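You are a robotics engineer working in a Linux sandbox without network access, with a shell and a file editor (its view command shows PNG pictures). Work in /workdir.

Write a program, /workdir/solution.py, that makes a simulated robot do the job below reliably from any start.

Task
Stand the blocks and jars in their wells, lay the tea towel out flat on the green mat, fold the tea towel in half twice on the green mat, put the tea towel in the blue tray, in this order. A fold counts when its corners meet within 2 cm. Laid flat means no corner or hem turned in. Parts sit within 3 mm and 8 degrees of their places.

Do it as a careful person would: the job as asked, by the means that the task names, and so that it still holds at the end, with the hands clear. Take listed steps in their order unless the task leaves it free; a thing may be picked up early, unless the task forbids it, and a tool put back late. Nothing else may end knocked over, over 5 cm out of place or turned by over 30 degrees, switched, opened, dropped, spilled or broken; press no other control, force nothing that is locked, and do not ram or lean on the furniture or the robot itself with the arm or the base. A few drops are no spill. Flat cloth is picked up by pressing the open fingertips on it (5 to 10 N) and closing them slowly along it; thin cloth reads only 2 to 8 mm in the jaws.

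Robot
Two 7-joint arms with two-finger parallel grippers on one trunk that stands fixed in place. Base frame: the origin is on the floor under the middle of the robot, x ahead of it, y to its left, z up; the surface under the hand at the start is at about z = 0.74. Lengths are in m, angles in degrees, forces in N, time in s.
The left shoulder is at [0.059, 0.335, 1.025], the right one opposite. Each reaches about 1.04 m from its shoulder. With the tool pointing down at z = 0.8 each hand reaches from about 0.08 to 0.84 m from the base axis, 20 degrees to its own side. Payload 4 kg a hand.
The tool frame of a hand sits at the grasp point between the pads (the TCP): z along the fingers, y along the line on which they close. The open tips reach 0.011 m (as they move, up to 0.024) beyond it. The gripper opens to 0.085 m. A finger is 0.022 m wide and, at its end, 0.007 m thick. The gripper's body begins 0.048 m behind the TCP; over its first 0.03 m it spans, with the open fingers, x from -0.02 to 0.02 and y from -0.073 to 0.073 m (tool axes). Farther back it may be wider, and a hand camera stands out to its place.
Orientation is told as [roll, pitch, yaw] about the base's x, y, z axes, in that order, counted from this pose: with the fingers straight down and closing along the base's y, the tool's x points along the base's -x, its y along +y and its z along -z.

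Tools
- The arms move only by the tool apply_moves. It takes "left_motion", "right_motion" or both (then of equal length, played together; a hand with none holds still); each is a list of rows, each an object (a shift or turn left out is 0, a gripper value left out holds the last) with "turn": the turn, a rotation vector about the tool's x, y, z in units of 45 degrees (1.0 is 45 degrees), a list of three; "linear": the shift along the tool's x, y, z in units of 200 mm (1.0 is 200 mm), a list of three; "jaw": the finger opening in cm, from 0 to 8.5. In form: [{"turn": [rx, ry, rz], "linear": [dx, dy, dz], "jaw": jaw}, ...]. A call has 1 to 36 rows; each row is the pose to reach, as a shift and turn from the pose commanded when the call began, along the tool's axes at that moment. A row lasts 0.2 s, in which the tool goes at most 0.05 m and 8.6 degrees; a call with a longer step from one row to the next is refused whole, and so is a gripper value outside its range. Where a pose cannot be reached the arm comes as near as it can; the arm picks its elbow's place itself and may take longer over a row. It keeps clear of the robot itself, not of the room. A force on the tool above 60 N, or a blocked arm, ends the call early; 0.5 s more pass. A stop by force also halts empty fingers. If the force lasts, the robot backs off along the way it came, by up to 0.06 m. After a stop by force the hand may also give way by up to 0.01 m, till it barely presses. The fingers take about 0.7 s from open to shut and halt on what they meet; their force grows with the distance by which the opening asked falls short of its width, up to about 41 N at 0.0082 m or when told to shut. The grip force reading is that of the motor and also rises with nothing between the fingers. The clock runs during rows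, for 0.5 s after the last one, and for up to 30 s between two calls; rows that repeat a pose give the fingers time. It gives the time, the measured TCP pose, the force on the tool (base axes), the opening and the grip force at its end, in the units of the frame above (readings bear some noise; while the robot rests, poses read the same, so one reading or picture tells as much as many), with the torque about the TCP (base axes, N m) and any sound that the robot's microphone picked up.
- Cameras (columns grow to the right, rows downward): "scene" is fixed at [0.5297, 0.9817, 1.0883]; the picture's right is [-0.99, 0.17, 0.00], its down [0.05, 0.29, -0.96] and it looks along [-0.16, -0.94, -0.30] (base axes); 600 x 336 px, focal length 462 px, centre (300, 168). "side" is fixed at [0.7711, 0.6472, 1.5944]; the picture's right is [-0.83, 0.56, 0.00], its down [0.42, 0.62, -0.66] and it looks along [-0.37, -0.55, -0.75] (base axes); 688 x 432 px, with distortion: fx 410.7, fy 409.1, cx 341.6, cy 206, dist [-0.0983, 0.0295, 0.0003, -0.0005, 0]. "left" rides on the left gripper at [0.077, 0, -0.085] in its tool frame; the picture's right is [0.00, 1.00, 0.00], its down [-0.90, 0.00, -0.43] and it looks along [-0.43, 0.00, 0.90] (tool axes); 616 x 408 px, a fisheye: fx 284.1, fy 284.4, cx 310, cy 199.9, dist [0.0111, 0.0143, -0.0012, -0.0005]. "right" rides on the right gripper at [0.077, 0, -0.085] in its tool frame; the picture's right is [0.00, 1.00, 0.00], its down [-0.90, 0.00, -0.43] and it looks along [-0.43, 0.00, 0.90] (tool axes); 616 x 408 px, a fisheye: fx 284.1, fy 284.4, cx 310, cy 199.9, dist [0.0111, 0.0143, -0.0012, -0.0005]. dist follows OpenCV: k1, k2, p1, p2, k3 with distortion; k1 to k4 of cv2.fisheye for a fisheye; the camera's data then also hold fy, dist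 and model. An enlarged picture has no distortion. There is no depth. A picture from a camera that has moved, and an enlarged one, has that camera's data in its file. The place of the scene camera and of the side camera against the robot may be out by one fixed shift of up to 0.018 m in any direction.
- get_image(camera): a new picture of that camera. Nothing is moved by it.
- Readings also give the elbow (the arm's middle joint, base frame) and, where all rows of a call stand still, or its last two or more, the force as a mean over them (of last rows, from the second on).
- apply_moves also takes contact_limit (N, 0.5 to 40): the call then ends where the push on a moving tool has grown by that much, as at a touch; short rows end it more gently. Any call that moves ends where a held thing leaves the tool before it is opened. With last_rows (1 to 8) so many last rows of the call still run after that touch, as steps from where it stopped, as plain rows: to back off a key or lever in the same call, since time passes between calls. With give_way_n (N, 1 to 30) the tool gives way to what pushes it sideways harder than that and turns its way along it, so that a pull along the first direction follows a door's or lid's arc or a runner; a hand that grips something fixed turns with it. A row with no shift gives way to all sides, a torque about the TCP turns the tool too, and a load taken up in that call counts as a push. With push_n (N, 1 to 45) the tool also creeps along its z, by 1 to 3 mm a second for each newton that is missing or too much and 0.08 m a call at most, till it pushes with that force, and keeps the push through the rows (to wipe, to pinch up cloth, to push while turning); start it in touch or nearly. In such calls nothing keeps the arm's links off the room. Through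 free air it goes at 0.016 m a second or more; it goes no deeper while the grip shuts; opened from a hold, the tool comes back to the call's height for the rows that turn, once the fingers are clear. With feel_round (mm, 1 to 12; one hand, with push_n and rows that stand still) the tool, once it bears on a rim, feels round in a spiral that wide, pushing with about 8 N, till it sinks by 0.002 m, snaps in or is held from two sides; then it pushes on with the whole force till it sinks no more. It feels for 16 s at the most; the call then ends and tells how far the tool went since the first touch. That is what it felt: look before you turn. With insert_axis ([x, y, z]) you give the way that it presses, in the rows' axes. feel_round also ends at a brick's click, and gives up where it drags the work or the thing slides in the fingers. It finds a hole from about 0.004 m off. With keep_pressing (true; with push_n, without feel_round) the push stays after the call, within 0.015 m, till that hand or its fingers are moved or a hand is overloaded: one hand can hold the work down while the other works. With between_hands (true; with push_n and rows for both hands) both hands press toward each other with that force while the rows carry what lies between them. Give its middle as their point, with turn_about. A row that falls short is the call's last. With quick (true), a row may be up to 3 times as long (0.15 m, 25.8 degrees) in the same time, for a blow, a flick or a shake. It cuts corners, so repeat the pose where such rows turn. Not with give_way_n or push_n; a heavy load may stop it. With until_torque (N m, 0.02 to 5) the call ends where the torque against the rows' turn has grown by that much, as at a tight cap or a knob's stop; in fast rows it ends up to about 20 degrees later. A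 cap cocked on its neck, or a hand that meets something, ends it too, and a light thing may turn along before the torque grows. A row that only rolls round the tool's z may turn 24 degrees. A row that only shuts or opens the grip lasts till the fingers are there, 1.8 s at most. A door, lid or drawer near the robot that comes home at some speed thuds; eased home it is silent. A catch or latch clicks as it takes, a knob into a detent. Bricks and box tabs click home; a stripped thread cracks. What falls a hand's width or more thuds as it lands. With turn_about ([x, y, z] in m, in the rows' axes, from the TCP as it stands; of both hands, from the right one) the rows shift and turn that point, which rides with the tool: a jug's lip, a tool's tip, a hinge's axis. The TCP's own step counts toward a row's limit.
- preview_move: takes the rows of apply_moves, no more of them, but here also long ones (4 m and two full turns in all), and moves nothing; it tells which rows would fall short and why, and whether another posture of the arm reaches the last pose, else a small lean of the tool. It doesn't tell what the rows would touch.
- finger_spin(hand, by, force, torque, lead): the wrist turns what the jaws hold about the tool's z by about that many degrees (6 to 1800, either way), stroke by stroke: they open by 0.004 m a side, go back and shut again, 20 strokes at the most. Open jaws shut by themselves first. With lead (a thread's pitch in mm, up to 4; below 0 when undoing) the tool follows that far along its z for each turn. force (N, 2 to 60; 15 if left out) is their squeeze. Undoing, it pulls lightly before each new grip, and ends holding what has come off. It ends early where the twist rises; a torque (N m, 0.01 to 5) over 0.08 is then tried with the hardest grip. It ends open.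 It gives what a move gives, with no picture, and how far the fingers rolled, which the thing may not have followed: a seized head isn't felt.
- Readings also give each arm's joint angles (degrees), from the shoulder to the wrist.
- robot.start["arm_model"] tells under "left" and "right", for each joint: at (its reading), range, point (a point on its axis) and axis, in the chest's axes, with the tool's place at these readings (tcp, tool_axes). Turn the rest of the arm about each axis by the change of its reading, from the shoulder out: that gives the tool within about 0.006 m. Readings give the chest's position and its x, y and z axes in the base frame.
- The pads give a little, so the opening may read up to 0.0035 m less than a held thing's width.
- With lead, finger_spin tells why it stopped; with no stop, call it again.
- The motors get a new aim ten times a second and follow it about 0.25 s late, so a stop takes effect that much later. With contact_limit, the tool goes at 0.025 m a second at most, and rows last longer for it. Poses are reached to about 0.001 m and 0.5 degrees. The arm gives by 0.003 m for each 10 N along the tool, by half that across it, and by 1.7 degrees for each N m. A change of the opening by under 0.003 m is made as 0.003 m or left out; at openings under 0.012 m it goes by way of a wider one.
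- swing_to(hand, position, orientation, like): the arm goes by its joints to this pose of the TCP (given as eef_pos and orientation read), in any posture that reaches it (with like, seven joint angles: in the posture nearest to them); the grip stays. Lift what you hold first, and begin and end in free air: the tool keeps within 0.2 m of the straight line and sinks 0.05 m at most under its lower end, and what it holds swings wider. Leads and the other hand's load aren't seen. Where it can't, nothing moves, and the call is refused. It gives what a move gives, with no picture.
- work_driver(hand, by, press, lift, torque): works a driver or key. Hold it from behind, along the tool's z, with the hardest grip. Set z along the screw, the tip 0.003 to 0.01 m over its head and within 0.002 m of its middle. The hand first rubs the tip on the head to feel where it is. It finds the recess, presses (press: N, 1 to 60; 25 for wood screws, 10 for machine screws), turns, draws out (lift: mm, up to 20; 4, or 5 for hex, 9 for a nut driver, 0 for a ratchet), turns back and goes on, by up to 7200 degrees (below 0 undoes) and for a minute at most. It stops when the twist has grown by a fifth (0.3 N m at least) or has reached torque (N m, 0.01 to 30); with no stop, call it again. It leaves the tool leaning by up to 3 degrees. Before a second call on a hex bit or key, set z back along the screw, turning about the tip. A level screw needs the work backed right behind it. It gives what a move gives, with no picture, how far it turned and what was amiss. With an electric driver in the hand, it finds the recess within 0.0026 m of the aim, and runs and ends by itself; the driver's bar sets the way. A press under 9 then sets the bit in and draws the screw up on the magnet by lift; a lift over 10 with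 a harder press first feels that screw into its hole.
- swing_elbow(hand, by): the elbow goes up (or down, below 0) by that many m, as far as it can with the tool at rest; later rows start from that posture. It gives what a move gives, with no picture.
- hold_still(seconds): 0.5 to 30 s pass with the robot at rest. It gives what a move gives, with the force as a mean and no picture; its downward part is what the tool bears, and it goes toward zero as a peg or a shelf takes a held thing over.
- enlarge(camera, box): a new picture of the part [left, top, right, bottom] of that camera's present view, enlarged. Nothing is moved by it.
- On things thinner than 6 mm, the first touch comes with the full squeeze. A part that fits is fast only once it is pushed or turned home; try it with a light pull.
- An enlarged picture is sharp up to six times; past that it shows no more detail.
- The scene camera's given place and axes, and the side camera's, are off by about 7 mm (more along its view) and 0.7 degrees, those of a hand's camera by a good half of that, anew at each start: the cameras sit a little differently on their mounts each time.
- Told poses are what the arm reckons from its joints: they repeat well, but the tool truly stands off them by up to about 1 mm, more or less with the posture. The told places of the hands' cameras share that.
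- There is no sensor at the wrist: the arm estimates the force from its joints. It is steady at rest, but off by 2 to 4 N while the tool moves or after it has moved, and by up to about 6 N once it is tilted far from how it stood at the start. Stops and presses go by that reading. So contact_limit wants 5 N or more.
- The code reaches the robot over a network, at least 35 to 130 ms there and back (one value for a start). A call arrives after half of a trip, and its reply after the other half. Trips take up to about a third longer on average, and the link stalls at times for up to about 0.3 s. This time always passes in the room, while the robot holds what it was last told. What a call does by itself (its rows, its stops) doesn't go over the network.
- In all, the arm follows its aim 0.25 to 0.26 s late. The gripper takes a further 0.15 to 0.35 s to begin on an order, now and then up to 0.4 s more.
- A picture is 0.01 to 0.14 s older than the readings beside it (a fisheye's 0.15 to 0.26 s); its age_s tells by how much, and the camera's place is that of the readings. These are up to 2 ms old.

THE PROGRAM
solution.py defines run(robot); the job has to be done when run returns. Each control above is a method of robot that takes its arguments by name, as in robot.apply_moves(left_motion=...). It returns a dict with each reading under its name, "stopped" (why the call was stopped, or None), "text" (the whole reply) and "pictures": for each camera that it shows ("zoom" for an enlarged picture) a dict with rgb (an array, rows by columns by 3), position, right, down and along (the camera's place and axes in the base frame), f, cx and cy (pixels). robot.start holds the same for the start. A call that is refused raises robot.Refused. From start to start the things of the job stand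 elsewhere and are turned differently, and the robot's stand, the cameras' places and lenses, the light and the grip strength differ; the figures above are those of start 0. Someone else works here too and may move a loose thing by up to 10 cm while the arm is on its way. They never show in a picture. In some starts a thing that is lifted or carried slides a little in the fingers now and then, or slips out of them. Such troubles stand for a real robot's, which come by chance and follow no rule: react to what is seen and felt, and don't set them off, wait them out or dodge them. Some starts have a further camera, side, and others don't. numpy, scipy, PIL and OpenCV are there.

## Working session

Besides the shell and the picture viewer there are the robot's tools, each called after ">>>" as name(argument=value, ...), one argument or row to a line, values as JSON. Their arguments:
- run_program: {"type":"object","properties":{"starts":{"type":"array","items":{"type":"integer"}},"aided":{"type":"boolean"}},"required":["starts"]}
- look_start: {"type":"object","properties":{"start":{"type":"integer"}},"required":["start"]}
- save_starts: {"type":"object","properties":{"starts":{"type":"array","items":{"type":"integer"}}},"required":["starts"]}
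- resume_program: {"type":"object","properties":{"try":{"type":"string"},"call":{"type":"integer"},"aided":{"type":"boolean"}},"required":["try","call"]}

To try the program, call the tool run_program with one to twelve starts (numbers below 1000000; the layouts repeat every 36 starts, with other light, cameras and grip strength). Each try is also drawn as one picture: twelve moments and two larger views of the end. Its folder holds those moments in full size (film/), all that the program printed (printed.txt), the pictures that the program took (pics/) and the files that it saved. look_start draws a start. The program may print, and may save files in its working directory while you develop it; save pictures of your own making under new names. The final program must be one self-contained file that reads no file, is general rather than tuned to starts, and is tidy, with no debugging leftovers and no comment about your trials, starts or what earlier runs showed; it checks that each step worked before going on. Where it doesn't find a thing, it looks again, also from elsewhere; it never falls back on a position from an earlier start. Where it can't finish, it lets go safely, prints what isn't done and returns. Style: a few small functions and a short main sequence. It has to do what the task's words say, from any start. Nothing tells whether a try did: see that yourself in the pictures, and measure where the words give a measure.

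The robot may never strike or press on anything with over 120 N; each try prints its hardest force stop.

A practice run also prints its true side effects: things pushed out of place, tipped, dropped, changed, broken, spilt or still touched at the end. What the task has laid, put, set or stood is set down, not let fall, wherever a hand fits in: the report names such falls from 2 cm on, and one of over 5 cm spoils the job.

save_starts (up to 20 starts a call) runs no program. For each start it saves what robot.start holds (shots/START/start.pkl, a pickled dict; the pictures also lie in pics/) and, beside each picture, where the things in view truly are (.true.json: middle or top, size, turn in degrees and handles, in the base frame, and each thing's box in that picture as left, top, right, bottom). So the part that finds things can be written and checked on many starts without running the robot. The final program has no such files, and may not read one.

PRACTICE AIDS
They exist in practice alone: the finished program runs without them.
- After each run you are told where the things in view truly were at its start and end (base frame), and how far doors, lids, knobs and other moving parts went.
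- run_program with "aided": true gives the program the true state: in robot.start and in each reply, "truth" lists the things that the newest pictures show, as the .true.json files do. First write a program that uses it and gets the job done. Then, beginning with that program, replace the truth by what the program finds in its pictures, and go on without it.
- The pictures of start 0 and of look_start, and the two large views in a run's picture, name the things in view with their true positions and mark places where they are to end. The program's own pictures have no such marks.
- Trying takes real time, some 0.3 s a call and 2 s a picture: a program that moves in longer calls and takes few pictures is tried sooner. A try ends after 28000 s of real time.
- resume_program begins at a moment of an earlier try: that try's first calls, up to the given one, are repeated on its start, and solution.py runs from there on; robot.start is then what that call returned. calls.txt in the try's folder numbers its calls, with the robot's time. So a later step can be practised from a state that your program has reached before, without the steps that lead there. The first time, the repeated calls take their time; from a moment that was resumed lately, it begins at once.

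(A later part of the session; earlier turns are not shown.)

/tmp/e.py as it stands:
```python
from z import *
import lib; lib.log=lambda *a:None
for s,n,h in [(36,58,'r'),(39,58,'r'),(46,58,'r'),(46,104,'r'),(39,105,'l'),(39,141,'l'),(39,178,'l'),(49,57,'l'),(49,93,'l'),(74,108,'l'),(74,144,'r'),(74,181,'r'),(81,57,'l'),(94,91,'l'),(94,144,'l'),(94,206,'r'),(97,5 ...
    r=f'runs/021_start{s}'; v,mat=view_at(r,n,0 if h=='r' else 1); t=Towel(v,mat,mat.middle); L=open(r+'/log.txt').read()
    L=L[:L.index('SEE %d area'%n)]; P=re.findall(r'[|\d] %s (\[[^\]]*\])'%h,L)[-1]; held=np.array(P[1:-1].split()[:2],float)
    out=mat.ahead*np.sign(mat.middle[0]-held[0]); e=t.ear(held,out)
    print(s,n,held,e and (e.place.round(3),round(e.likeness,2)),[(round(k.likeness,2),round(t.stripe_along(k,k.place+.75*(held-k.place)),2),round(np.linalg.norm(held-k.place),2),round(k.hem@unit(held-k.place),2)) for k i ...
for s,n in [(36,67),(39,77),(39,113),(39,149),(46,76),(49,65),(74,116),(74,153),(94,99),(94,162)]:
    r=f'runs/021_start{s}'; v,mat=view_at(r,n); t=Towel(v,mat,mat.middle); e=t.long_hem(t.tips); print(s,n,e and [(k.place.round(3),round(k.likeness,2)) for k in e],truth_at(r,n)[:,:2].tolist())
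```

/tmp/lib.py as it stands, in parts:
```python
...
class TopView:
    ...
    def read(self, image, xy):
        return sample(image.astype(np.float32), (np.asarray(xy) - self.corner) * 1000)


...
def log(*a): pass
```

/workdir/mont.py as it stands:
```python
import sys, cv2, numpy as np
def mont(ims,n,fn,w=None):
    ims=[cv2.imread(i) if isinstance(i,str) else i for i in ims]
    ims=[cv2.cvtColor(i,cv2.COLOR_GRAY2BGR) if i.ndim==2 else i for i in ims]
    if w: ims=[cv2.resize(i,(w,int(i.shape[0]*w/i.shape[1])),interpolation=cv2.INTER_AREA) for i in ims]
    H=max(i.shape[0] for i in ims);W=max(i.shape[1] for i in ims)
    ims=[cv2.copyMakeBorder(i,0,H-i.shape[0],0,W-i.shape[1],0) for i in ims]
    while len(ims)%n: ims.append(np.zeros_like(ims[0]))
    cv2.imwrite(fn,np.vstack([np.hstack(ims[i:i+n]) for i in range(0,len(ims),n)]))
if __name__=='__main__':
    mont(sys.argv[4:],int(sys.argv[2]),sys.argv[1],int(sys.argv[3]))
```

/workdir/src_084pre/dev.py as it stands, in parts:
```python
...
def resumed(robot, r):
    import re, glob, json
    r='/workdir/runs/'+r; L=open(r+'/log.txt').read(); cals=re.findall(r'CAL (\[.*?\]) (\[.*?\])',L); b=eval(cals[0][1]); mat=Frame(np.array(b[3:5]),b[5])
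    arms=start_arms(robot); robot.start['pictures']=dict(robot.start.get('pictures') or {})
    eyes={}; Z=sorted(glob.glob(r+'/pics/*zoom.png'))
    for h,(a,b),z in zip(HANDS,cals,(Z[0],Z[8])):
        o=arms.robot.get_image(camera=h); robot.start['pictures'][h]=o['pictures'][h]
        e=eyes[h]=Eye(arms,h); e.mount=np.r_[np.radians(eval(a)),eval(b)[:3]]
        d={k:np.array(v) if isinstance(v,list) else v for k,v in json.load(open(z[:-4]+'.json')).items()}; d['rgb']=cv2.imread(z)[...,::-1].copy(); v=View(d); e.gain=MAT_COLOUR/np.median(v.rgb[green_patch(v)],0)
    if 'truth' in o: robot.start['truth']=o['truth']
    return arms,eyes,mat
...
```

View /workdir/v/m.png

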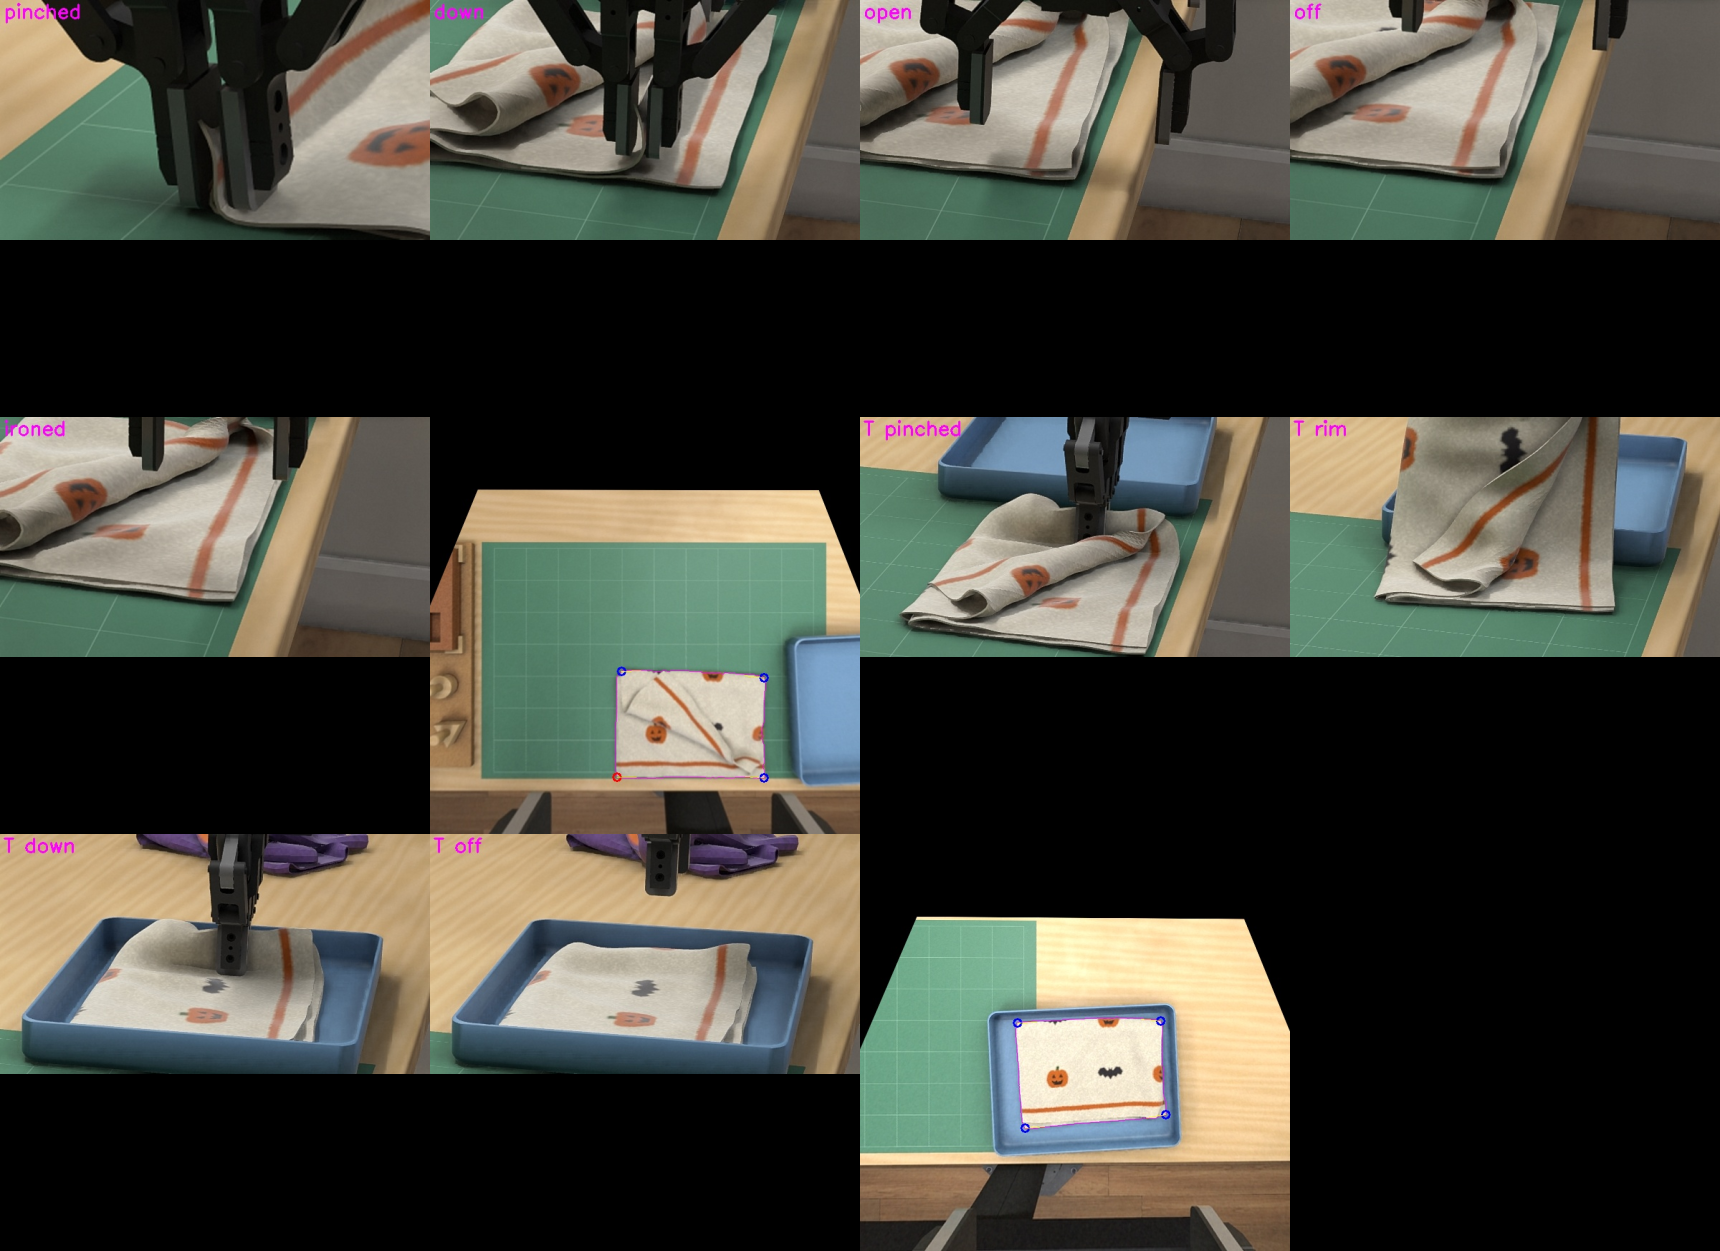

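```bash
cd /workdir && cat > /tmp/pp.py <<'EOF'
import re,glob,sys,cv2,numpy as np
tag=sys.argv[1]; ims=[]
for r in sys.argv[2:]:
  for d in sorted(glob.glob('/workdir/runs/%s*'%r)):
    L=open(d+'/log.txt').read().split('\n')
    for i,l in enumerate(L):
        if l.startswith('REL '+tag):
            n=[int(x.split()[1]) for x in L[i:i+4] if x.startswith('# ') and 'enlarge' in x]
            if not n: continue
            im=cv2.imread(d+'/s%03d.jpg'%n[0])
            if im is None: continue
            w=l.split(' w ')[1]; b=[x.split()[3] for x in L[i:i+12] if x.startswith('behind left')]
            H,W=im.shape[:2]
            if tag=='pinched': im=im[int(H*.2):,int(W*.25):int(W*.75)]
            else: im=im[:int(H*.8),int(W*.2):int(W*.8)]
            im=np.uint8(255*(cv2.resize(im,(300,int(300*im.shape[0]/im.shape[1])))/255.)**0.55)
            cv2.putText(im,'%s w%s b%s'%(d[-3:],w,b[0] if b else ''),(3,16),0,0.55,(255,0,255),2); ims.append((float(w.split()[0 if tag=='pinched' else 1]),im))
ims=[im for _,im in sorted(ims,key=lambda e:-e[0])]; h=max(i.shape[0] for i in ims); ims=[np.pad(i,((0,h-i.shape[0]),(0,0),(0,0))) for i in ims]
while len(ims)%6: ims.append(0*ims[0])
cv2.imwrite('/workdir/v/m.png',np.vstack([np.hstack(ims[k:k+6]) for k in range(0,len(ims),6)]))
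EOF
python3 /tmp/pp.py pinched 083 084
```

```text
(no output)
```

View /workdir/v/m.png

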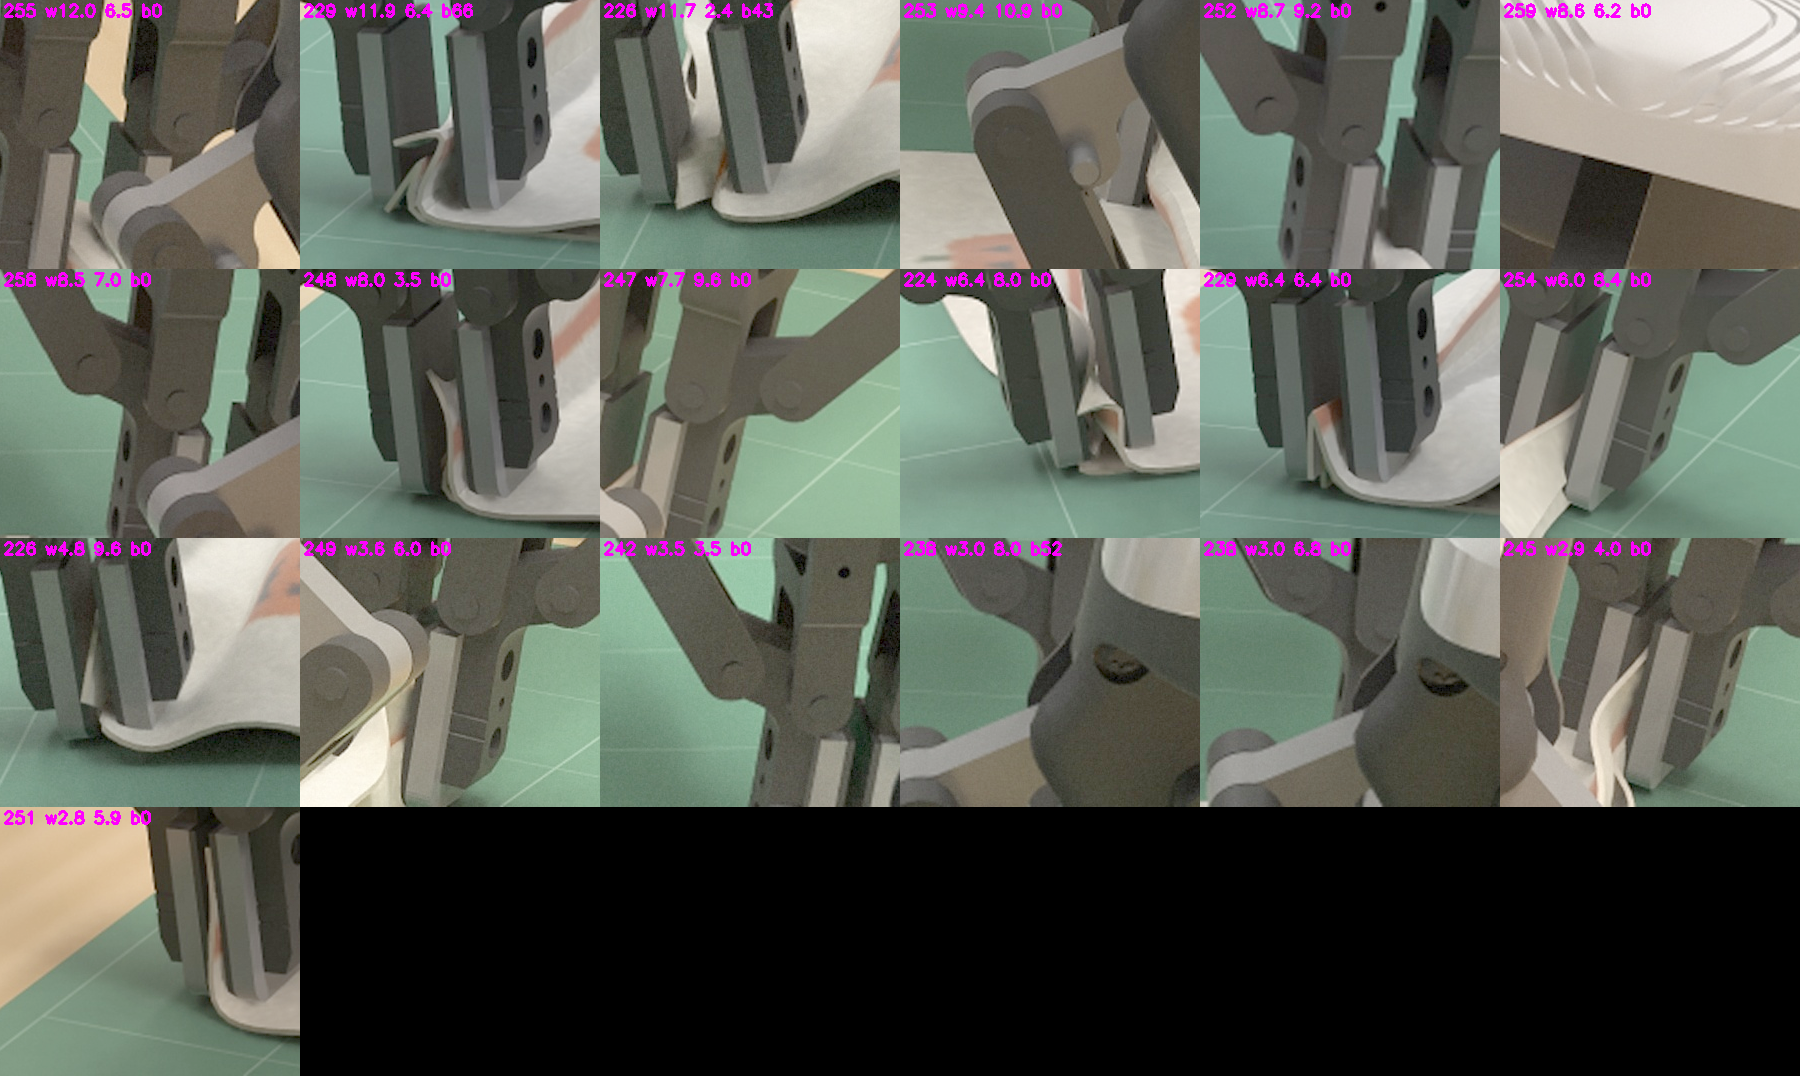

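```bash
cd /workdir; grep -E '^REL T' runs/084_*/log.txt | sed 's/runs.084_start//;s/.log.txt:REL//;s/at \[.*\] spread//' | cut -c1-100; for s in 253 258 251; do ls runs/084_start$s/s*.jpg | tail -4; done > /tmp/l.txt; python3 mont.py v/m.png 4 440 $(cat /tmp/l.txt) $(ls runs/084_start253/t*.jpg | tail -1) $(ls runs/084_start258/t*.jpg | tail -1) $(ls runs/084_start251/t*.jpg | tail -1) $(ls runs/084_start254/t*.jpg | tail -4 | head -1)
```

```text
248 T pinched [[120 -50 2] [-44 14 4] [-44 20 3] [-34 15 0]]  178 w 85.1 7.3
248 T rim [[111 -20 13] [-40 5 4] [-40 9 3] [-30 6 0]]  154 w 85.1 7.3
248 T down [[6 1 16] [-6 -1 9] [-6 0 7] [5 1 5]]  15 w 85.1 7.3
248 T off [[6 1 16] [-6 -2 9] [-6 -1 7] [5 1 5]]  15 w 85.1 66.1
249 T pinched [[6 3 13] [-5 2 3] [-4 1 2] [3 -5 0]]  16 w 85.2 4.4
249 T rim [[6 3 12] [-5 2 3] [-3 1 1] [3 -5 0]]  15 w 85.2 4.4
249 T down [[6 2 14] [-5 -2 7] [-4 0 5] [4 0 4]]  14 w 85.2 4.4
249 T off [[6 2 14] [-5 -2 7] [-4 0 5] [4 0 4]]  14 w 85.2 65.6
251 T pinched [[0 0 5] [-6 3 2] [0 0 1] [6 -3 0]]  14 w 85.1 9.1
251 T rim [[0 0 5] [-6 3 2] [0 0 1] [6 -3 0]]  14 w 85.1 8.0
251 T down [[3 3 10] [-6 1 5] [-3 -2 5] [5 -1 4]]  11 w 85.1 8.0
251 T off [[3 2 9] [-6 1 5] [-3 -3 4] [5 -1 4]]  11 w 85.1 65.5
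252 T pinched [[6 -1 11] [-3 3 2] [-4 0 2] [0 -3 0]]  13 w 84.9 4.4
252 T rim [[5 -2 8] [-2 4 1] [-3 1 2] [1 -2 0]]  12 w 84.9 3.7
252 T down [[4 -7 15] [-2 3 6] [-4 0 5] [2 4 4]]  16 w 84.9 3.7
252 T off [[4 -6 15] [-2 2 6] [-4 0 5] [2 4 4]]  16 w 84.9 66.5
253 T pinched [[4 -2 10] [-2 3 8] [-4 -1 1] [2 -1 0]]  12 w 85.0 9.4
253 T rim [[3 -7 10] [-3 3 7] [-3 2 1] [2 2 0]]  14 w 85.0 8.6
253 T down [[-10 -20 14] [-10 -2 11] [-8 0 6] [26 22 30]]  58 w 85.0 8.6
253 T off [[-10 -20 14] [-10 -2 10] [-7 0 5] [26 22 30]]  57 w 85.0 66.3
254 T pinched [[2 7 11] [-8 9 16] [-8 0 0] [14 -17 2]]  37 w 85.3 3.6
254 T rim [[0 2 10] [-9 10 12] [-7 2 0] [15 -14 2]]  35 w 85.3 3.6
254 T down [[-6 -2 16] [-7 9 14] [-4 5 4] [17 -12 6]]  33 w 85.3 3.6
254 T off [[-6 -2 16] [-6 10 14] [-4 4 4] [16 -12 6]]  33 w 85.3 65.9
255 T pinched [[6 2 8] [-4 4 4] [-4 -2 2] [1 -4 0]]  13 w 84.7 8.4
255 T rim [[6 3 8] [-4 3 4] [-4 -3 2] [1 -4 0]]  13 w 84.7 8.4
255 T down [[6 3 12] [-5 0 8] [-3 -2 6] [2 0 4]]  12 w 84.7 8.4
255 T off [[6 3 12] [-5 0 8] [-3 -2 6] [2 0 4]]  12 w 84.7 65.9
258 T pinched [[8 0 10] [-2 3 9] [-4 0 3] [-2 -4 1]]  15 w 85.1 8.1
258 T rim [[5 -3 10] [-3 1 8] [-2 3 4] [-1 -1 1]]  11 w 85.1 8.1
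258 T down [[0 -14 14] [-6 -7 12] [0 10 12] [4 10 5]]  26 w 85.1 8.1
258 T off [[0 -13 14] [-6 -7 12] [0 10 12] [4 10 5]]  25 w 85.1 67.0
259 T pinched [[4 2 10] [-5 2 13] [-3 0 7] [3 -5 2]]  15 w 85.0 9.0
259 T rim [[4 2 10] [-5 1 13] [-2 0 9] [4 -4 2]]  15 w 85.0 9.0
259 T down [[4 2 14] [-5 0 18] [-3 -1 13] [5 0 6]]  16 w 85.0 9.0
259 T off [[4 2 14] [-5 0 18] [-3 -1 13] [5 0 6]]  16 w 85.0 66.3
```

View /workdir/v/m.png

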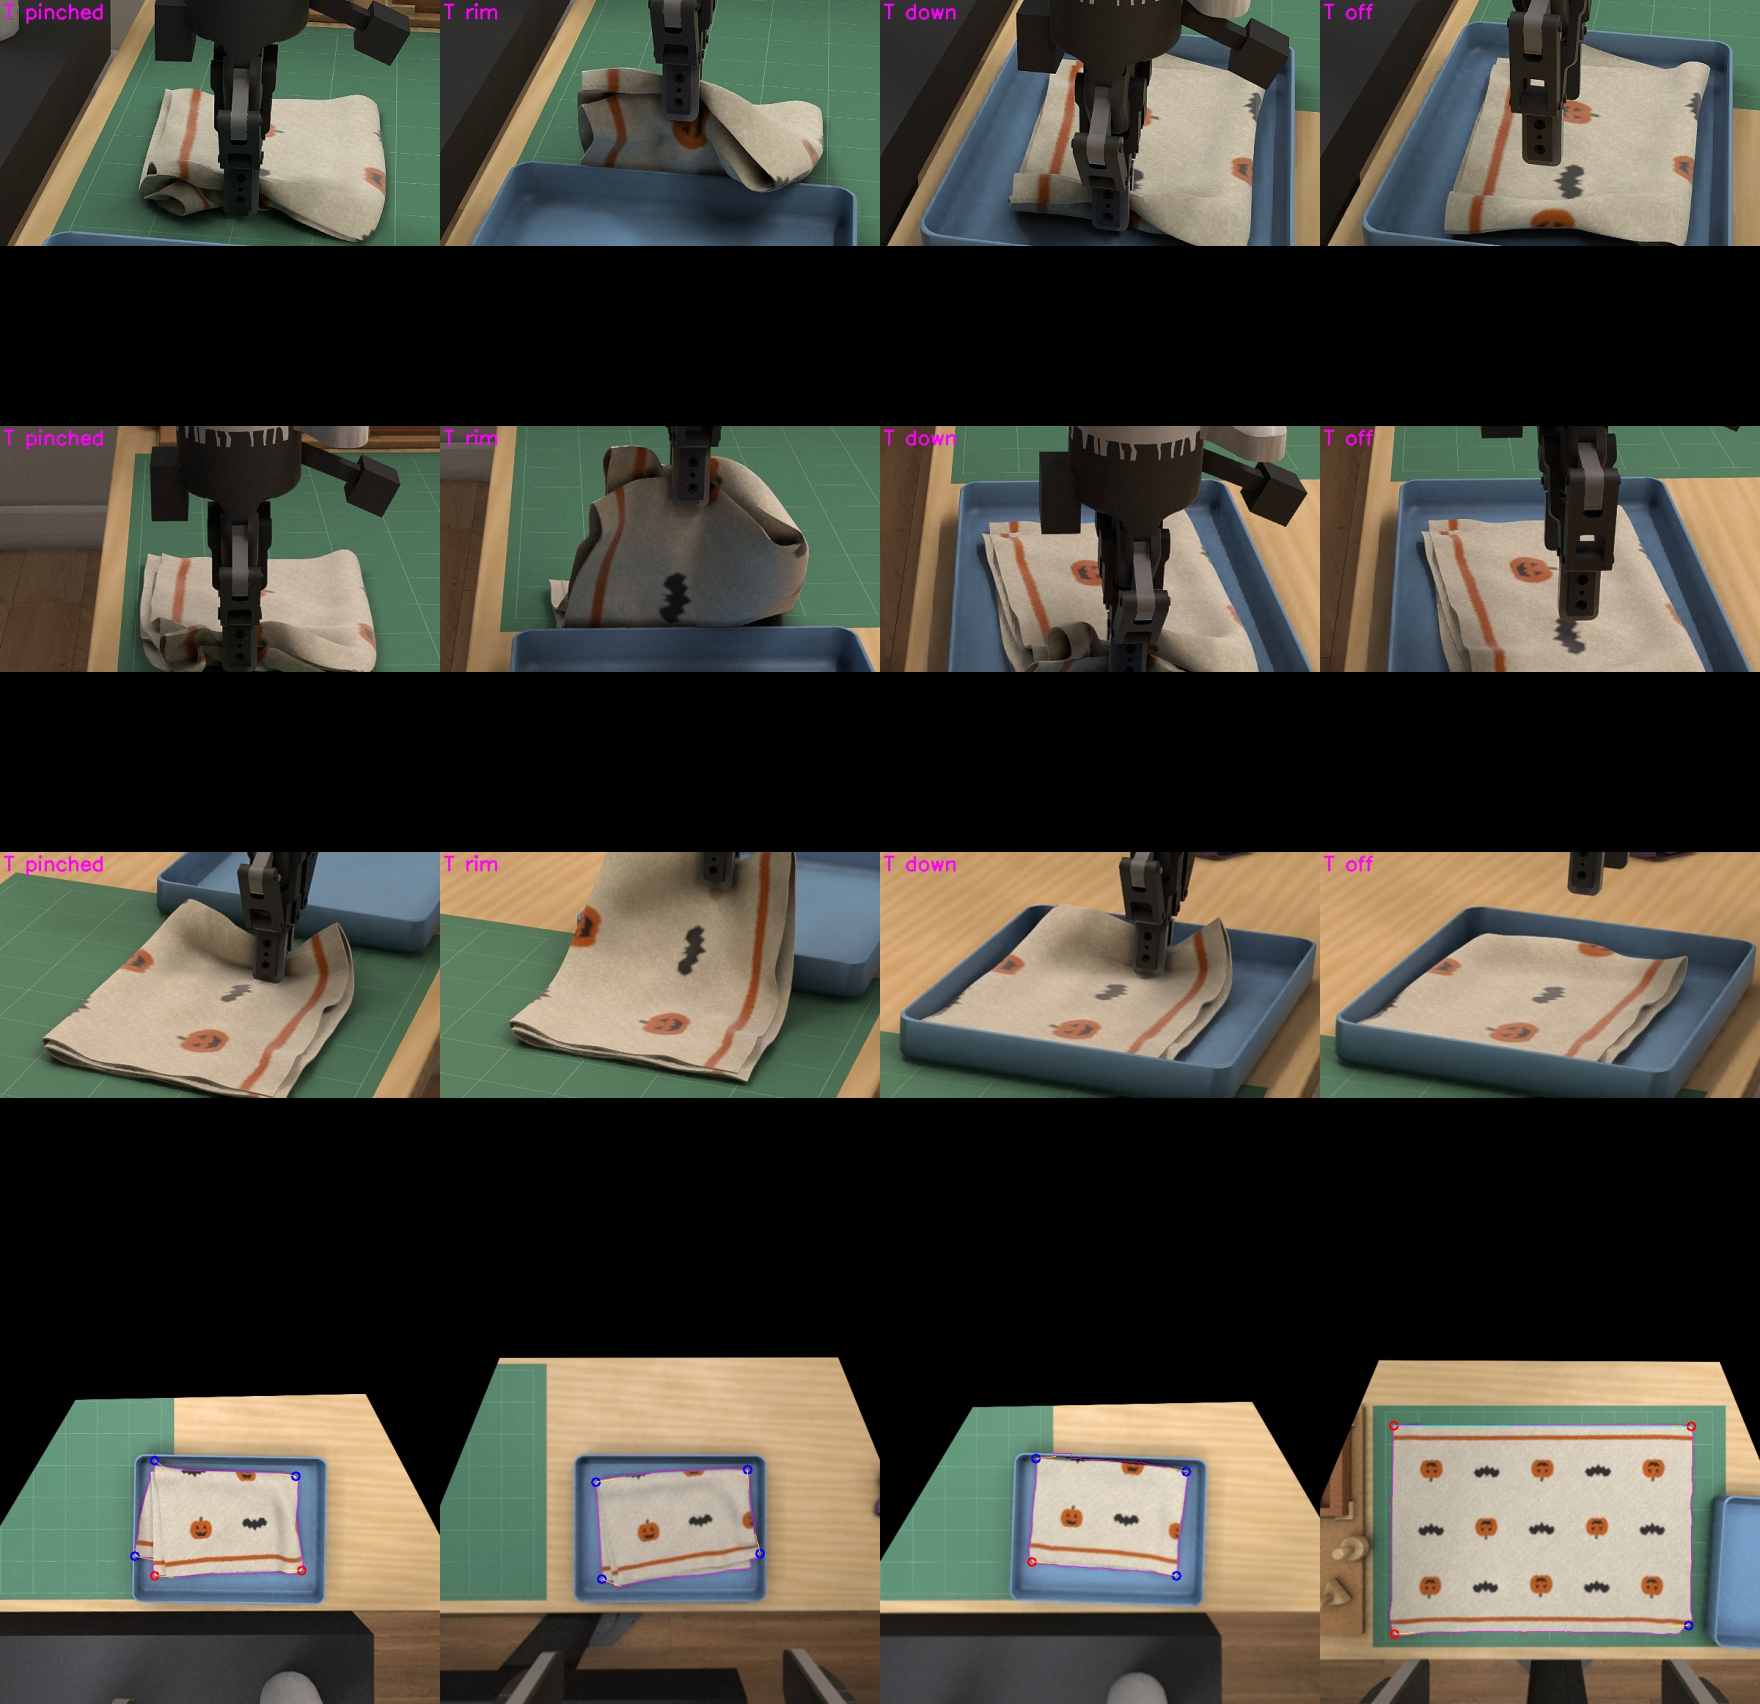

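```bash
cd /workdir && for e in 12 13 15 17; do echo "--- e$e"; cat src/e$e.py | cut -c1-220; done; grep -E '^SEE' runs/084_start254/log.txt | sed -n '7,12p' | cut -c1-120; grep -c . runs/084_start256/log.txt; grep -E '^SEE' runs/084_start256/log.txt | sed -n '3,12p' | cut -c1-120
```

```text
--- e12
import re
RUN=int(os.path.basename(os.getcwd())[:3])
START=int(os.getcwd().split('start')[-1])
TABLE={33:dict(push=4,steps=16,w=0.055,i=0.016,ic=0.016,b=0.003),34:dict(push=5,steps=20,w=0.07,i=0.013,ic=0.008,b=0.003),35:dict(push=5,steps=13,w=0.042,i=0.011,ic=0.006,b=0.003),36:dict(push=5,steps=24,w=0.084,i=0.02,i
VAR=TABLE[RUN]
def mid(self,towel):
    middle, line = towel.frame(); near = left_of(line); pinches={}; cs='left' if self.mat.middle[1]<0.1 else 'right'
    for hand, yaw in (("left", -90), ("right", -270)):
        spot = towel.edge(middle, SIDE[hand] * line) - VAR['ic' if hand==cs else 'i'] * SIDE[hand] * line
        probe=spot-0.015*SIDE[hand]*line
        spot = spot+((towel.edge(probe, near) + towel.edge(probe, -near)) / 2-probe) - VAR['b'] * near
        pinches[hand] = Pinch(spot, near, yaw, width=VAR['w'])
    self.touch_down(pinches)
    self.work_fingers(pinches, (1,1, *np.linspace(1, 0, VAR['steps'] + 1), 0), VAR['push'])
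    if self.arms.reading['stopped']: log('STOP'); self.work_fingers(pinches, np.linspace(self.arms.width('left')/VAR['w'], 0, VAR['steps']), VAR['push'])
    log('widths', self.arms.width('left'), self.arms.width('right')); dbg_truth(self,'pinched')
    self.rise(0.17); dbg_truth(self,'hang')
    cv2.imwrite('s.jpg',self.arms.robot.enlarge(camera='scene',box=[200,60,480,260])['pictures']['zoom']['rgb'][...,::-1])
    end = self.mat.place(-0.11, np.clip(-self.mat.middle[1], -0.05, 0.05))
    self.drape(end, -self.mat.ahead, self.mat.left, 0.145, 0.23); dbg_truth(self,'down')
    self.release()
def run(robot):
    log(VAR)
    try:
        arms,eyes,mat=resumed(robot,'028_start%d'%START)
        w=TowelWork.__new__(TowelWork); w.arms,w.eyes,w.mat,w.bed,w.square=arms,eyes,mat,mat,{}
        t=eval(re.search(r'TRAY (\[.*?\]) (\S+)',open('/workdir/runs/028_start%d/log.txt'%START).read()).expand(r'(\1,\2)')); w.tray=Frame(np.array(t[0]),t[1])
        towel=w.survey(); mid(w,towel); w.survey().is_folded_to((0.228,0.158))
    except Exception as e:
        import traceback; log(traceback.format_exc()[-700:])
--- e13
import re
RUN=int(os.path.basename(os.getcwd())[:3])
START=int(os.getcwd().split('start')[-1])
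def corners(w):
    for cam in ('right','scene'):
        t=[t for t in w.arms.robot.get_image(camera=cam)['truth'] if t['name']=='tea towel']
        if t: return np.array(t[0]['own_corners'])*1000
# end(+1 far), outer finger's inner face from the edge (+ = on the cloth), width, pinned share, tilt, push, inset from hem
T={37:((1,.006,.048,1,0,7,.011),(-1,-.003,.048,1,4,7,.011),(1,-.003,.06,1,3,7,.013),(-1,.006,.06,0,0,7,.013),(1,.006,.07,0,0,6,.013),(-1,-.003,.07,0.5,3,6,.013)),
   38:((1,-.003,.048,1,4,7,.011),(-1,.006,.048,1,0,7,.011),(1,.006,.06,0,0,7,.013),(-1,-.003,.06,1,3,7,.013),(1,-.003,.07,0.5,3,6,.013),(-1,.006,.07,0,0,6,.013))}
def test(self):
    h='right'; A=self.arms; park(A,'left'); spot=self.mat.middle
    for k,(end,gap,w,pin,tilt,push,ins) in enumerate(T[RUN]):
        towel=self.look(h,spot); middle,line=towel.frame(); side=left_of(line)*end
        corner=towel.rim[np.argmin(towel.rim@(line+side))]
        p=Pinch(corner+(w/2+gap)*line+ins*side,line,shift=line*w/2*pin,width=w); pinches={h:p}
        c0=corners(self); self.touch_down(pinches)
        if tilt: A.move({h:A.pose(h).moved(0.002*UP,lean=line*tilt)})
        n=int(w/0.0035)
        for _ in range(3):
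            s0=min(1,A.width(h)/w); self.work_fingers(pinches,(s0,s0,*np.linspace(s0,0,n+1),0),push)
            if not A.reading['stopped']: break
        c1=corners(self); wd=A.width(h); low=A.pose(h); A.move({h:low.moved(0.05*UP)},step=0.015); c2=corners(self)
        cv2.imwrite('g%d.jpg'%k,A.robot.enlarge(camera=h,box=[200,130,420,350])['pictures']['zoom']['rgb'][...,::-1])
        i=[0,1] if end>0 else [3,2]; f=lambda c:str(c.round().astype(int).tolist()).replace(', ',' ')
        log((end,gap,w,pin,tilt,push),'w',wd,A.width(h),'before',f(c0[i]-at(corner*1000,740)),'pinched',f(c1[i]-at(low.pos*1000,740)),'lifted',f(c2[i]-at(low.pos*1000,740)))
        A.move({h:low},step=0.015); self.work_fingers(pinches,np.linspace(0,1,n+1),4); [A.move({h:replace(A.pose(h),pos=at(A.pose(h).pos,0.82))}) for _ in range(2)]
    self.look(h,spot)
def run(robot):
    try:
        arms,eyes,mat=resumed(robot,'028_start%d'%START)
        w=TowelWork.__new__(TowelWork); w.arms,w.eyes,w.mat,w.bed,w.square=arms,eyes,mat,mat,{}
        t=eval(re.search(r'TRAY (\[.*?\]) (\S+)',open('/workdir/runs/028_start%d/log.txt'%START).read()).expand(r'(\1,\2)')); w.tray=Frame(np.array(t[0]),t[1])
        test(w)
    except Exception as e:
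        import traceback; log(traceback.format_exc()[-700:])
--- e15
VAR=dict(steps=12,tries=1,ex=0.03,bias=0.002,pics=1)
def H2(self,towel,p,path,way=-1,w=0.055,inset=0.014,k=0.0,step=0.02,lean=0):
    middle,line=towel.frame(); way=way*self.mat.ahead; P={}
    for hand,yaw in zip(HANDS,(-90,-270)):
        out=SIDE[hand]*line
        end=towel.edge(middle,out)-0.03*out
        centre=(towel.edge(end,left_of(line))+towel.edge(end,-left_of(line)))/2
        P[hand]=Pinch(towel.edge(centre-(p+SIDE[hand]*k)*way,out)-inset*out,left_of(line),yaw,width=w)
    self.pinch(P,16); dbg_x(self,'pinched',0.06)
    self.rise(0.06); dbg_x(self,'tent',0.1)
    self.rise(0.11)
    end=self.mat.place(0.0 if lean else 0.09*way@self.mat.ahead,self.mat.local(middle)[1]-0.04); L=-way*lean
    pts=[at(end-way*b,TABLE_Z+h) for b,h in path]
    self.carry(pts[:1],self.mat.left,lean=L); self.arms.rest(1.0); dbg_x(self,'hang',0.17,0.84)
    self.carry(pts[1:3],self.mat.left,step=step,lean=L); rel(self,'touch'); dbg_side(self,'touch',lefthand(self,0.77)+at(-way*0.03,0),0.1)
    self.carry(pts[3:],self.mat.left,step=step,lean=L); rel(self,'down'); spot=lefthand(self)+at(-way*0.07,0); dbg_side(self,'down',spot,0.11)
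    self.release(); rel(self,'off'); dbg_side(self,'off',spot,0.11)
A=((0.22,0.185),(0.19,0.165),(0.15,0.13),(0.03,0.05),(0,0.031))
B=((0.27,0.185),(0.25,0.165),(0.15,0.135),(0.04,0.06),(0,0.031))
def C2(self,towel,inset,short,w=0.048,arc=ARC,iron=True):
    middle,line=towel.frame(); out=-left_of(line); P={}
    for hand,yaw,i in zip(HANDS,(-90,-270),(inset,0.018)):
        end=towel.edge(towel.edge(middle,out)-0.03*out,SIDE[hand]*line)
        P[hand]=edge_pinch(towel.edge(end-i*SIDE[hand]*line,out),-out,yaw,w)
    Y=np.array([0,inset-0.018,0])
    self.pinch(P,13); rel(self,'pinched'); dbg_side(self,'pinched',lefthand(self)+Y,0.08)
    self.shift(at(-0.035*out,0.05)); rel(self,'peeled'); dbg_side(self,'peeled',lefthand(self,0.78)+Y,0.1)
    paths={}
    for hand in HANDS:
        pose=self.arms.pose(hand); end=towel.edge(pose.pos[:2],-out)+(w+short)*out
        lean=pose.lean-(pose.lean@out)*out
        paths[hand]=[reachable(hand,Pose(at(end+b*out,TOUCH_Z+h),pose.yaw,lean)) for b,h in arc]
    self.arms.go({h:p[:3] for h,p in paths.items()},step=0.015); dbg_side(self,'over',lefthand(self,0.8)+Y,0.13)
    self.arms.go({h:p[3:] for h,p in paths.items()},step=0.015)
    self.lay_edge(-out)
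def run(robot):
    try:
        w=setup(robot); towel=w.survey(); rel(w,'start')
        C=((0.21,0.175),(0.18,0.155),(0.14,0.12),(0.03,0.045),(0,0.028))
        {69:lambda:C2(w,towel,0.05,-0.003),70:lambda:C2(w,towel,0.07,-0.003),71:lambda:H2(w,towel,0.0,C,lean=50,inset=0.016)}[RUN]()
    except Exception as e:
        import traceback; log(traceback.format_exc()[-700:])
--- e17
VAR=dict(steps=12,tries=1,bias=0,pics=1,out=0.036,over=0.003)
def corners(w):
    for _ in range(2):
        for t in w.arms.robot.last.get('truth',[]):
            if t['name']=='tea towel': return np.array(t['own_corners'])
        w.arms.robot.get_image(camera='scene')
def hang(w,width,steps,dF,dN,inset=0.015,lean=0):
    c=corners(w)[:,:2]; pairs=sorted([(0,1),(3,2)],key=lambda p:-c[list(p),0].mean()); P={}
    for hand,p,d,s in zip(HANDS,pairs,(dF,dN),(1,-1)):
        a,b=sorted(p,key=lambda j:-c[j,1]); u=unit(c[a]-c[b])
        P[hand]=Pinch((c[a]+c[b])/2+d/1000*u+s*inset*left_of(u),u,width=width/1000,lean=np.array([lean,0.]))
    w.pinch(P,steps); dbg_side(w,'%d %d %d %d'%(width,steps,dF,dN),w.arms.pose('right').pos,0.04)
    W=[w.arms.width(h)*1000 for h in HANDS]; w.rise(0.26); w.arms.rest(0.5); r=corners(w); out=[]
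    for hand,p in zip(HANDS,pairs):
        a,b=sorted(p,key=lambda j:-c[j,1]); h=w.arms.pose(hand).pos
        out.append('dz %+.0f dx %+.0f len %.0f'%((r[b,2]-r[a,2])*1000,(r[a,0]-r[b,0])*1000,(h[2]-r[[a,b],2].mean())*1000))
    log('HANG',width,steps,dF,dN,inset,lean,'w',np.round(W,1),*out)
PLAN={78:(48,3,7,-7),79:(40,3,7,-7),80:(33,3,7,-7),81:(48,3,4,-4,0.015,20),82:(38,3,4,-4,0.015,20)}
def run(robot):
    try:
        w=setup(robot); hang(w,*PLAN[RUN])
    except Exception as e:
        import traceback; log(traceback.format_exc()[-700:])
SEE 127 area 0.99 tips [1.15, 1.15, 0.48, 0.82] motifs 15 hems [(19, 427), (9, 449)] 
SEE 141 area 0.97 tips [0.64, 1.14, 1.15, 0.54] motifs 15 hems [(17, 434), (11, 444)] 
SEE 155 area 1.00 tips [1.15, 1.15, 1.15, -0.13] motifs 15 hems [(9, 451), (9, 449)] cut
SEE 157 area 1.00 tips [1.15, 1.15, 1.15, -0.38] motifs 15 hems [(9, 449), (9, 449)] 
SEE 171 area 1.00 tips [1.15, 1.15, 1.15, -0.3] motifs 15 hems [(8, 449), (8, 453)] 
SEE 195 area 0.52 tips [0.5, 1.15, 1.15, 0.5] motifs 9 hems [] 
630
SEE 65 area 0.52 tips [-0.18, 0.38, 0.07, 1.15, 0.13] motifs 8 hems [] 
SEE 86 area 0.91 tips [1.14, 1.15, 0.37, 0.25, 1.15] motifs 15 hems [(4, 450), (72, 396)] cut
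SEE 88 area 0.91 tips [1.13, 1.15, 0.36, 0.24, 1.15, -0.45, 0.18] motifs 14 hems [] 
SEE 109 area 0.98 tips [1.12, 0.77, -0.25, 1.14, 1.15] motifs 16 hems [] 
SEE 130 area 0.97 tips [1.15, -0.09, 0.2, 0.24, 1.15, 1.15] motifs 16 hems [] 
SEE 151 area 0.98 tips [1.15, 0.95, 0.32, 0.31, 1.15, 1.15] motifs 16 hems [] cut
SEE 153 area 0.97 tips [1.15, 0.91, 0.32, 0.4, 1.15, 1.14] motifs 16 hems [] 
SEE 173 area 0.99 tips [1.1, 1.15, -0.46, 1.15, 1.15] motifs 16 hems [] 
SEE 194 area 0.98 tips [1.1, 1.13, -0.25, 1.15, 1.15] motifs 16 hems [] 
SEE 214 area 0.98 tips [1.13, 1.15, -0.09, 1.15, 0.97] motifs 16 hems [] 
```

```bash
cd /workdir && for d in runs/0{33,34,35,36,39,40,41,42,43,44,45,46,47,48,49,50,51,52,53,54,55,56,57,58,59,60,61,62,63,64,66,67,68,69,70,71,72}_*; do [ -f $d/log.txt ] || continue; echo -n "${d:5:3}/${d##*start} "; grep -E '^(TOWEL (hang)|REL (hang|T hang|off|T off|ironed))|^widths' $d/log.txt | sed -e 's/REL //;s/ at \[[^]]*\]//;s/TOWEL //' | tr '\n' ';' | cut -c1-250; echo; done; tail -qn 4 runs/0{50,55,58,60,62,66,67,68}_*/solution.py | grep -E 'lambda|RUN' | cut -c1-420 | sort -u | tail -8
```

```text
033/143 widths 0.0048 0.0064;hang [[399 44 771] [396 46 764] [375 35 766] [382 27 784]] 0.07 0.929;

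034/143 widths 0.0108 0.0035;hang [[400 29 785] [398 32 784] [391 41 750] [403 22 791]] 0.07 0.94;

035/143 widths 0.0033 0.0033;hang [[390 5 777] [547 33 741] [244 40 741] [417 16 779]] 0.39 0.925;

036/143 widths 0.0077 0.004;hang [[400 33 785] [398 35 783] [380 53 753] [392 33 786]] 0.06 0.942;

039/143 hang [[594 30 1028] [604 34 1018] [606 29 741] [600 24 759]] 0.06 1.051 hands [593, 245, 1051] [592, 44, 1052] 0.0044 0.004;

040/143 
041/143 hang [[425 45 809] [419 46 802] [405 28 809] [403 30 827]] 0.18 0.932 hands [403, 219, 933] [400, 69, 932] 0.002 0.0033;

042/143 
043/143 
044/253 
044/261 
044/262 
044/273 
044/274 
044/278 
044/281 
044/283 
044/284 
044/285 
044/287 
044/292 
045/115 
046/115 hang [[13 5 22] [15 5 27] [-14 -3 28] [-14 -6 24]] spread 31 w 4.4 3.3;off [[9 5 0] [11 9 1] [-18 -4 0] [-3 -10 0]] spread 32 w 35.5 35.2;T hang [[14 6 29] [18 6 31] [-18 0 38] [-16 -10 27]] spread 38 w 14.1 4.4;off [[8 11 0] [10 11 2] [-10 1 0] [-8 

047/115 off [[11 -3 20] [-1 2 15] [-7 4 2] [-3 -2 0]] spread 26 w 80.7 80.7;ironed [[5 -2 13] [-1 2 12] [-5 4 2] [0 -3 0]] spread 16 w 60.7 60.3;T hang [[36 37 137] [-28 -102 5] [-6 35 2] [-2 30 0]] spread 202 w 3.0 5.2;off [[28 50 3] [39 -148 3] [-35 52 2] 

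048/115 off [[52 -1 8] [38 3 10] [-48 2 2] [-42 -5 0]] spread 99 w 79.9 79.9;ironed [[54 -2 8] [40 2 10] [-50 2 2] [-45 -4 0]] spread 104 w 60.7 60.7;T hang [[32 6 0] [36 -14 0] [4 78 152] [-73 -70 0]] spread 225 w 2.2 6.7;off [[57 26 0] [75 16 0] [-59 48 8]

049/115 T hang [[14 31 169] [12 37 168] [18 35 139] [-46 -103 1]] spread 226 w 3.7 6.3;off [[-8 26 32] [-8 30 32] [-2 32 0] [18 -88 1]] spread 125 w 79.9 80.7;

050/115 T hang [[0 4 156] [2 -2 160] [3 0 136] [-4 -2 122]] spread 38 w 7.0 6.3;off [[1 3 18] [1 0 15] [3 2 0] [-5 -4 0]] spread 20 w 79.9 79.9;

051/115 hang [[-1 -1 184] [0 3 169] [0 2 166] [2 -5 161]] spread 24 w 7.8 6.7;off [[0 0 12] [-3 2 6] [2 1 5] [0 -3 4]] spread 9 w 80.3 80.3;ironed [[-2 0 8] [-2 2 6] [-2 1 5] [6 -4 4]] spread 10 w 78.1 78.4;

052/115 hang [[-3 0 202] [1 2 172] [3 3 166] [0 -5 155]] spread 47 w 11.1 7.0;off [[-8 0 13] [-7 3 5] [-4 1 4] [20 -4 4]] spread 30 w 80.3 79.9;ironed [[-4 4 7] [-8 4 6] [-6 2 4] [19 -10 4]] spread 31 w 78.4 78.8;

054/115 off [[9 -3 20] [0 3 19] [-7 4 2] [-2 -3 0]] spread 25 w 80.7 79.9;ironed [[4 -3 13] [-1 3 14] [-4 3 2] [1 -4 0]] spread 16 w 49.6 49.6;hang [[-1 -6 212] [2 3 186] [3 4 170] [-4 -2 147]] spread 65 w 6.7 12.6;off [[-1 2 25] [1 6 21] [1 2 14] [-1 -10 6]

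055/115 off [[0 2 25] [0 6 22] [2 2 14] [-2 -10 6]] spread 23 w 80.3 79.9;ironed [[3 4 14] [1 6 13] [0 4 9] [-3 -12 6]] spread 20 w 78.8 78.1;

056/115 off [[-1 3 23] [1 5 21] [1 2 13] [-1 -11 6]] spread 22 w 79.9 79.9;ironed [[2 4 14] [0 6 13] [-2 2 10] [-1 -12 6]] spread 19 w 78.4 78.4;

057/115 off [[-2 3 24] [0 5 22] [0 3 14] [2 -10 5]] spread 23 w 79.9 79.9;ironed [[2 4 13] [0 6 12] [-2 2 9] [0 -13 5]] spread 20 w 78.1 78.4;ironed [[4 6 13] [0 6 12] [-2 3 9] [-1 -14 4]] spread 22 w 74.7 78.4;

058/115 off [[3 -5 25] [1 7 20] [1 4 14] [-4 -6 6]] spread 20 w 80.3 80.7;ironed [[4 -2 16] [0 6 16] [-2 4 10] [-1 -9 6]] spread 18 w 78.8 78.1;

059/115 off [[0 -6 28] [0 7 19] [4 7 6] [-6 -9 6]] spread 26 w 80.3 80.3;ironed [[1 0 12] [-2 6 11] [-2 5 6] [2 -11 5]] spread 18 w 78.1 78.4;

060/115 off [[-12 0 23] [-7 5 11] [0 5 4] [20 -10 4]] spread 39 w 80.3 79.9;ironed [[-6 4 15] [-8 7 12] [-8 6 5] [22 -18 4]] spread 39 w 78.1 78.4;

061/115 off [[2 -8 13] [0 6 14] [-4 5 2] [2 -2 0]] spread 18 w 85.1 79.9;ironed [[3 -9 13] [-1 5 14] [-3 5 2] [2 -2 0]] spread 19 w 85.1 66.2;off [[0 -13 17] [-2 4 18] [-3 4 6] [4 4 4]] spread 22 w 85.1 79.9;ironed [[-1 -18 17] [-2 6 19] [-3 6 6] [5 6 4]] sp

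062/115 off [[-1 -12 14] [-2 5 16] [-3 4 6] [5 4 4]] spread 20 w 85.1 69.9;

063/115 off [[1 -10 15] [-2 3 17] [-3 3 6] [4 3 4]] spread 17 w 85.1 70.3;

064/115 off [[2 -8 15] [-2 2 17] [-4 1 5] [4 4 4]] spread 16 w 85.1 70.7;

066/115 hang [[19 -22 0] [36 36 32] [10 42 17] [-66 -56 2]] spread 141 w 10.4 4.1;off [[73 -53 0] [-14 50 2] [-1 50 0] [-58 -46 0]] spread 135 w 35.5 35.2;

067/115 hang [[13 -30 0] [34 43 31] [17 51 16] [-65 -64 3]] spread 148 w 11.5 3.7;off [[71 -84 0] [-21 66 2] [-9 66 0] [-42 -49 0]] spread 176 w 35.5 34.8;

068/115 hang [[80 -60 0] [-20 30 15] [-42 47 32] [-19 -17 2]] spread 165 w 11.5 3.7;off [[45 -63 0] [-7 38 1] [4 44 3] [-42 -19 0]] spread 115 w 35.5 35.5;

069/115 off [[6 0 17] [-4 4 11] [-3 2 2] [2 -4 0]] spread 18 w 79.9 80.7;ironed [[3 -1 11] [-4 4 6] [-2 2 2] [4 -5 0]] spread 13 w 53.3 53.3;

070/115 off [[4 -1 17] [-4 3 13] [-2 2 2] [3 -5 0]] spread 17 w 80.3 80.3;ironed [[3 0 9] [-4 4 6] [-2 2 2] [3 -5 0]] spread 13 w 53.3 53.6;

071/115 hang [[12 -4 13] [18 10 42] [-16 0 15] [-13 -8 14]] spread 45 w 4.1 3.3;off [[9 -2 1] [-10 10 0] [-3 0 0] [5 -7 0]] spread 23 w 35.2 35.2;

072/115 off [[6 2 15] [-2 6 11] [-4 0 2] [1 -7 0]] spread 18 w 80.3 80.3;ironed [[3 2 8] [-2 6 6] [-3 -1 2] [2 -7 0]] spread 15 w 52.9 54.0;T off [[4 6 12] [-3 4 10] [-5 -6 6] [4 -4 4]] spread 15 w 85.1 70.7;

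        T2(w,towel,-1,*{49:(-0.005,0.052,9,0.02,4),50:(-0.005,0.072,9,0.02,5,5)}[RUN])
        pat(w,corner(w)+[0.016,-0.016],{62:10,63:20,64:35}[RUN])
        {66:lambda:H2(w,towel,0.007,A),67:lambda:H2(w,towel,0.007,B),68:lambda:H2(w,towel,0.007,A,way=1)}[RUN]()
```

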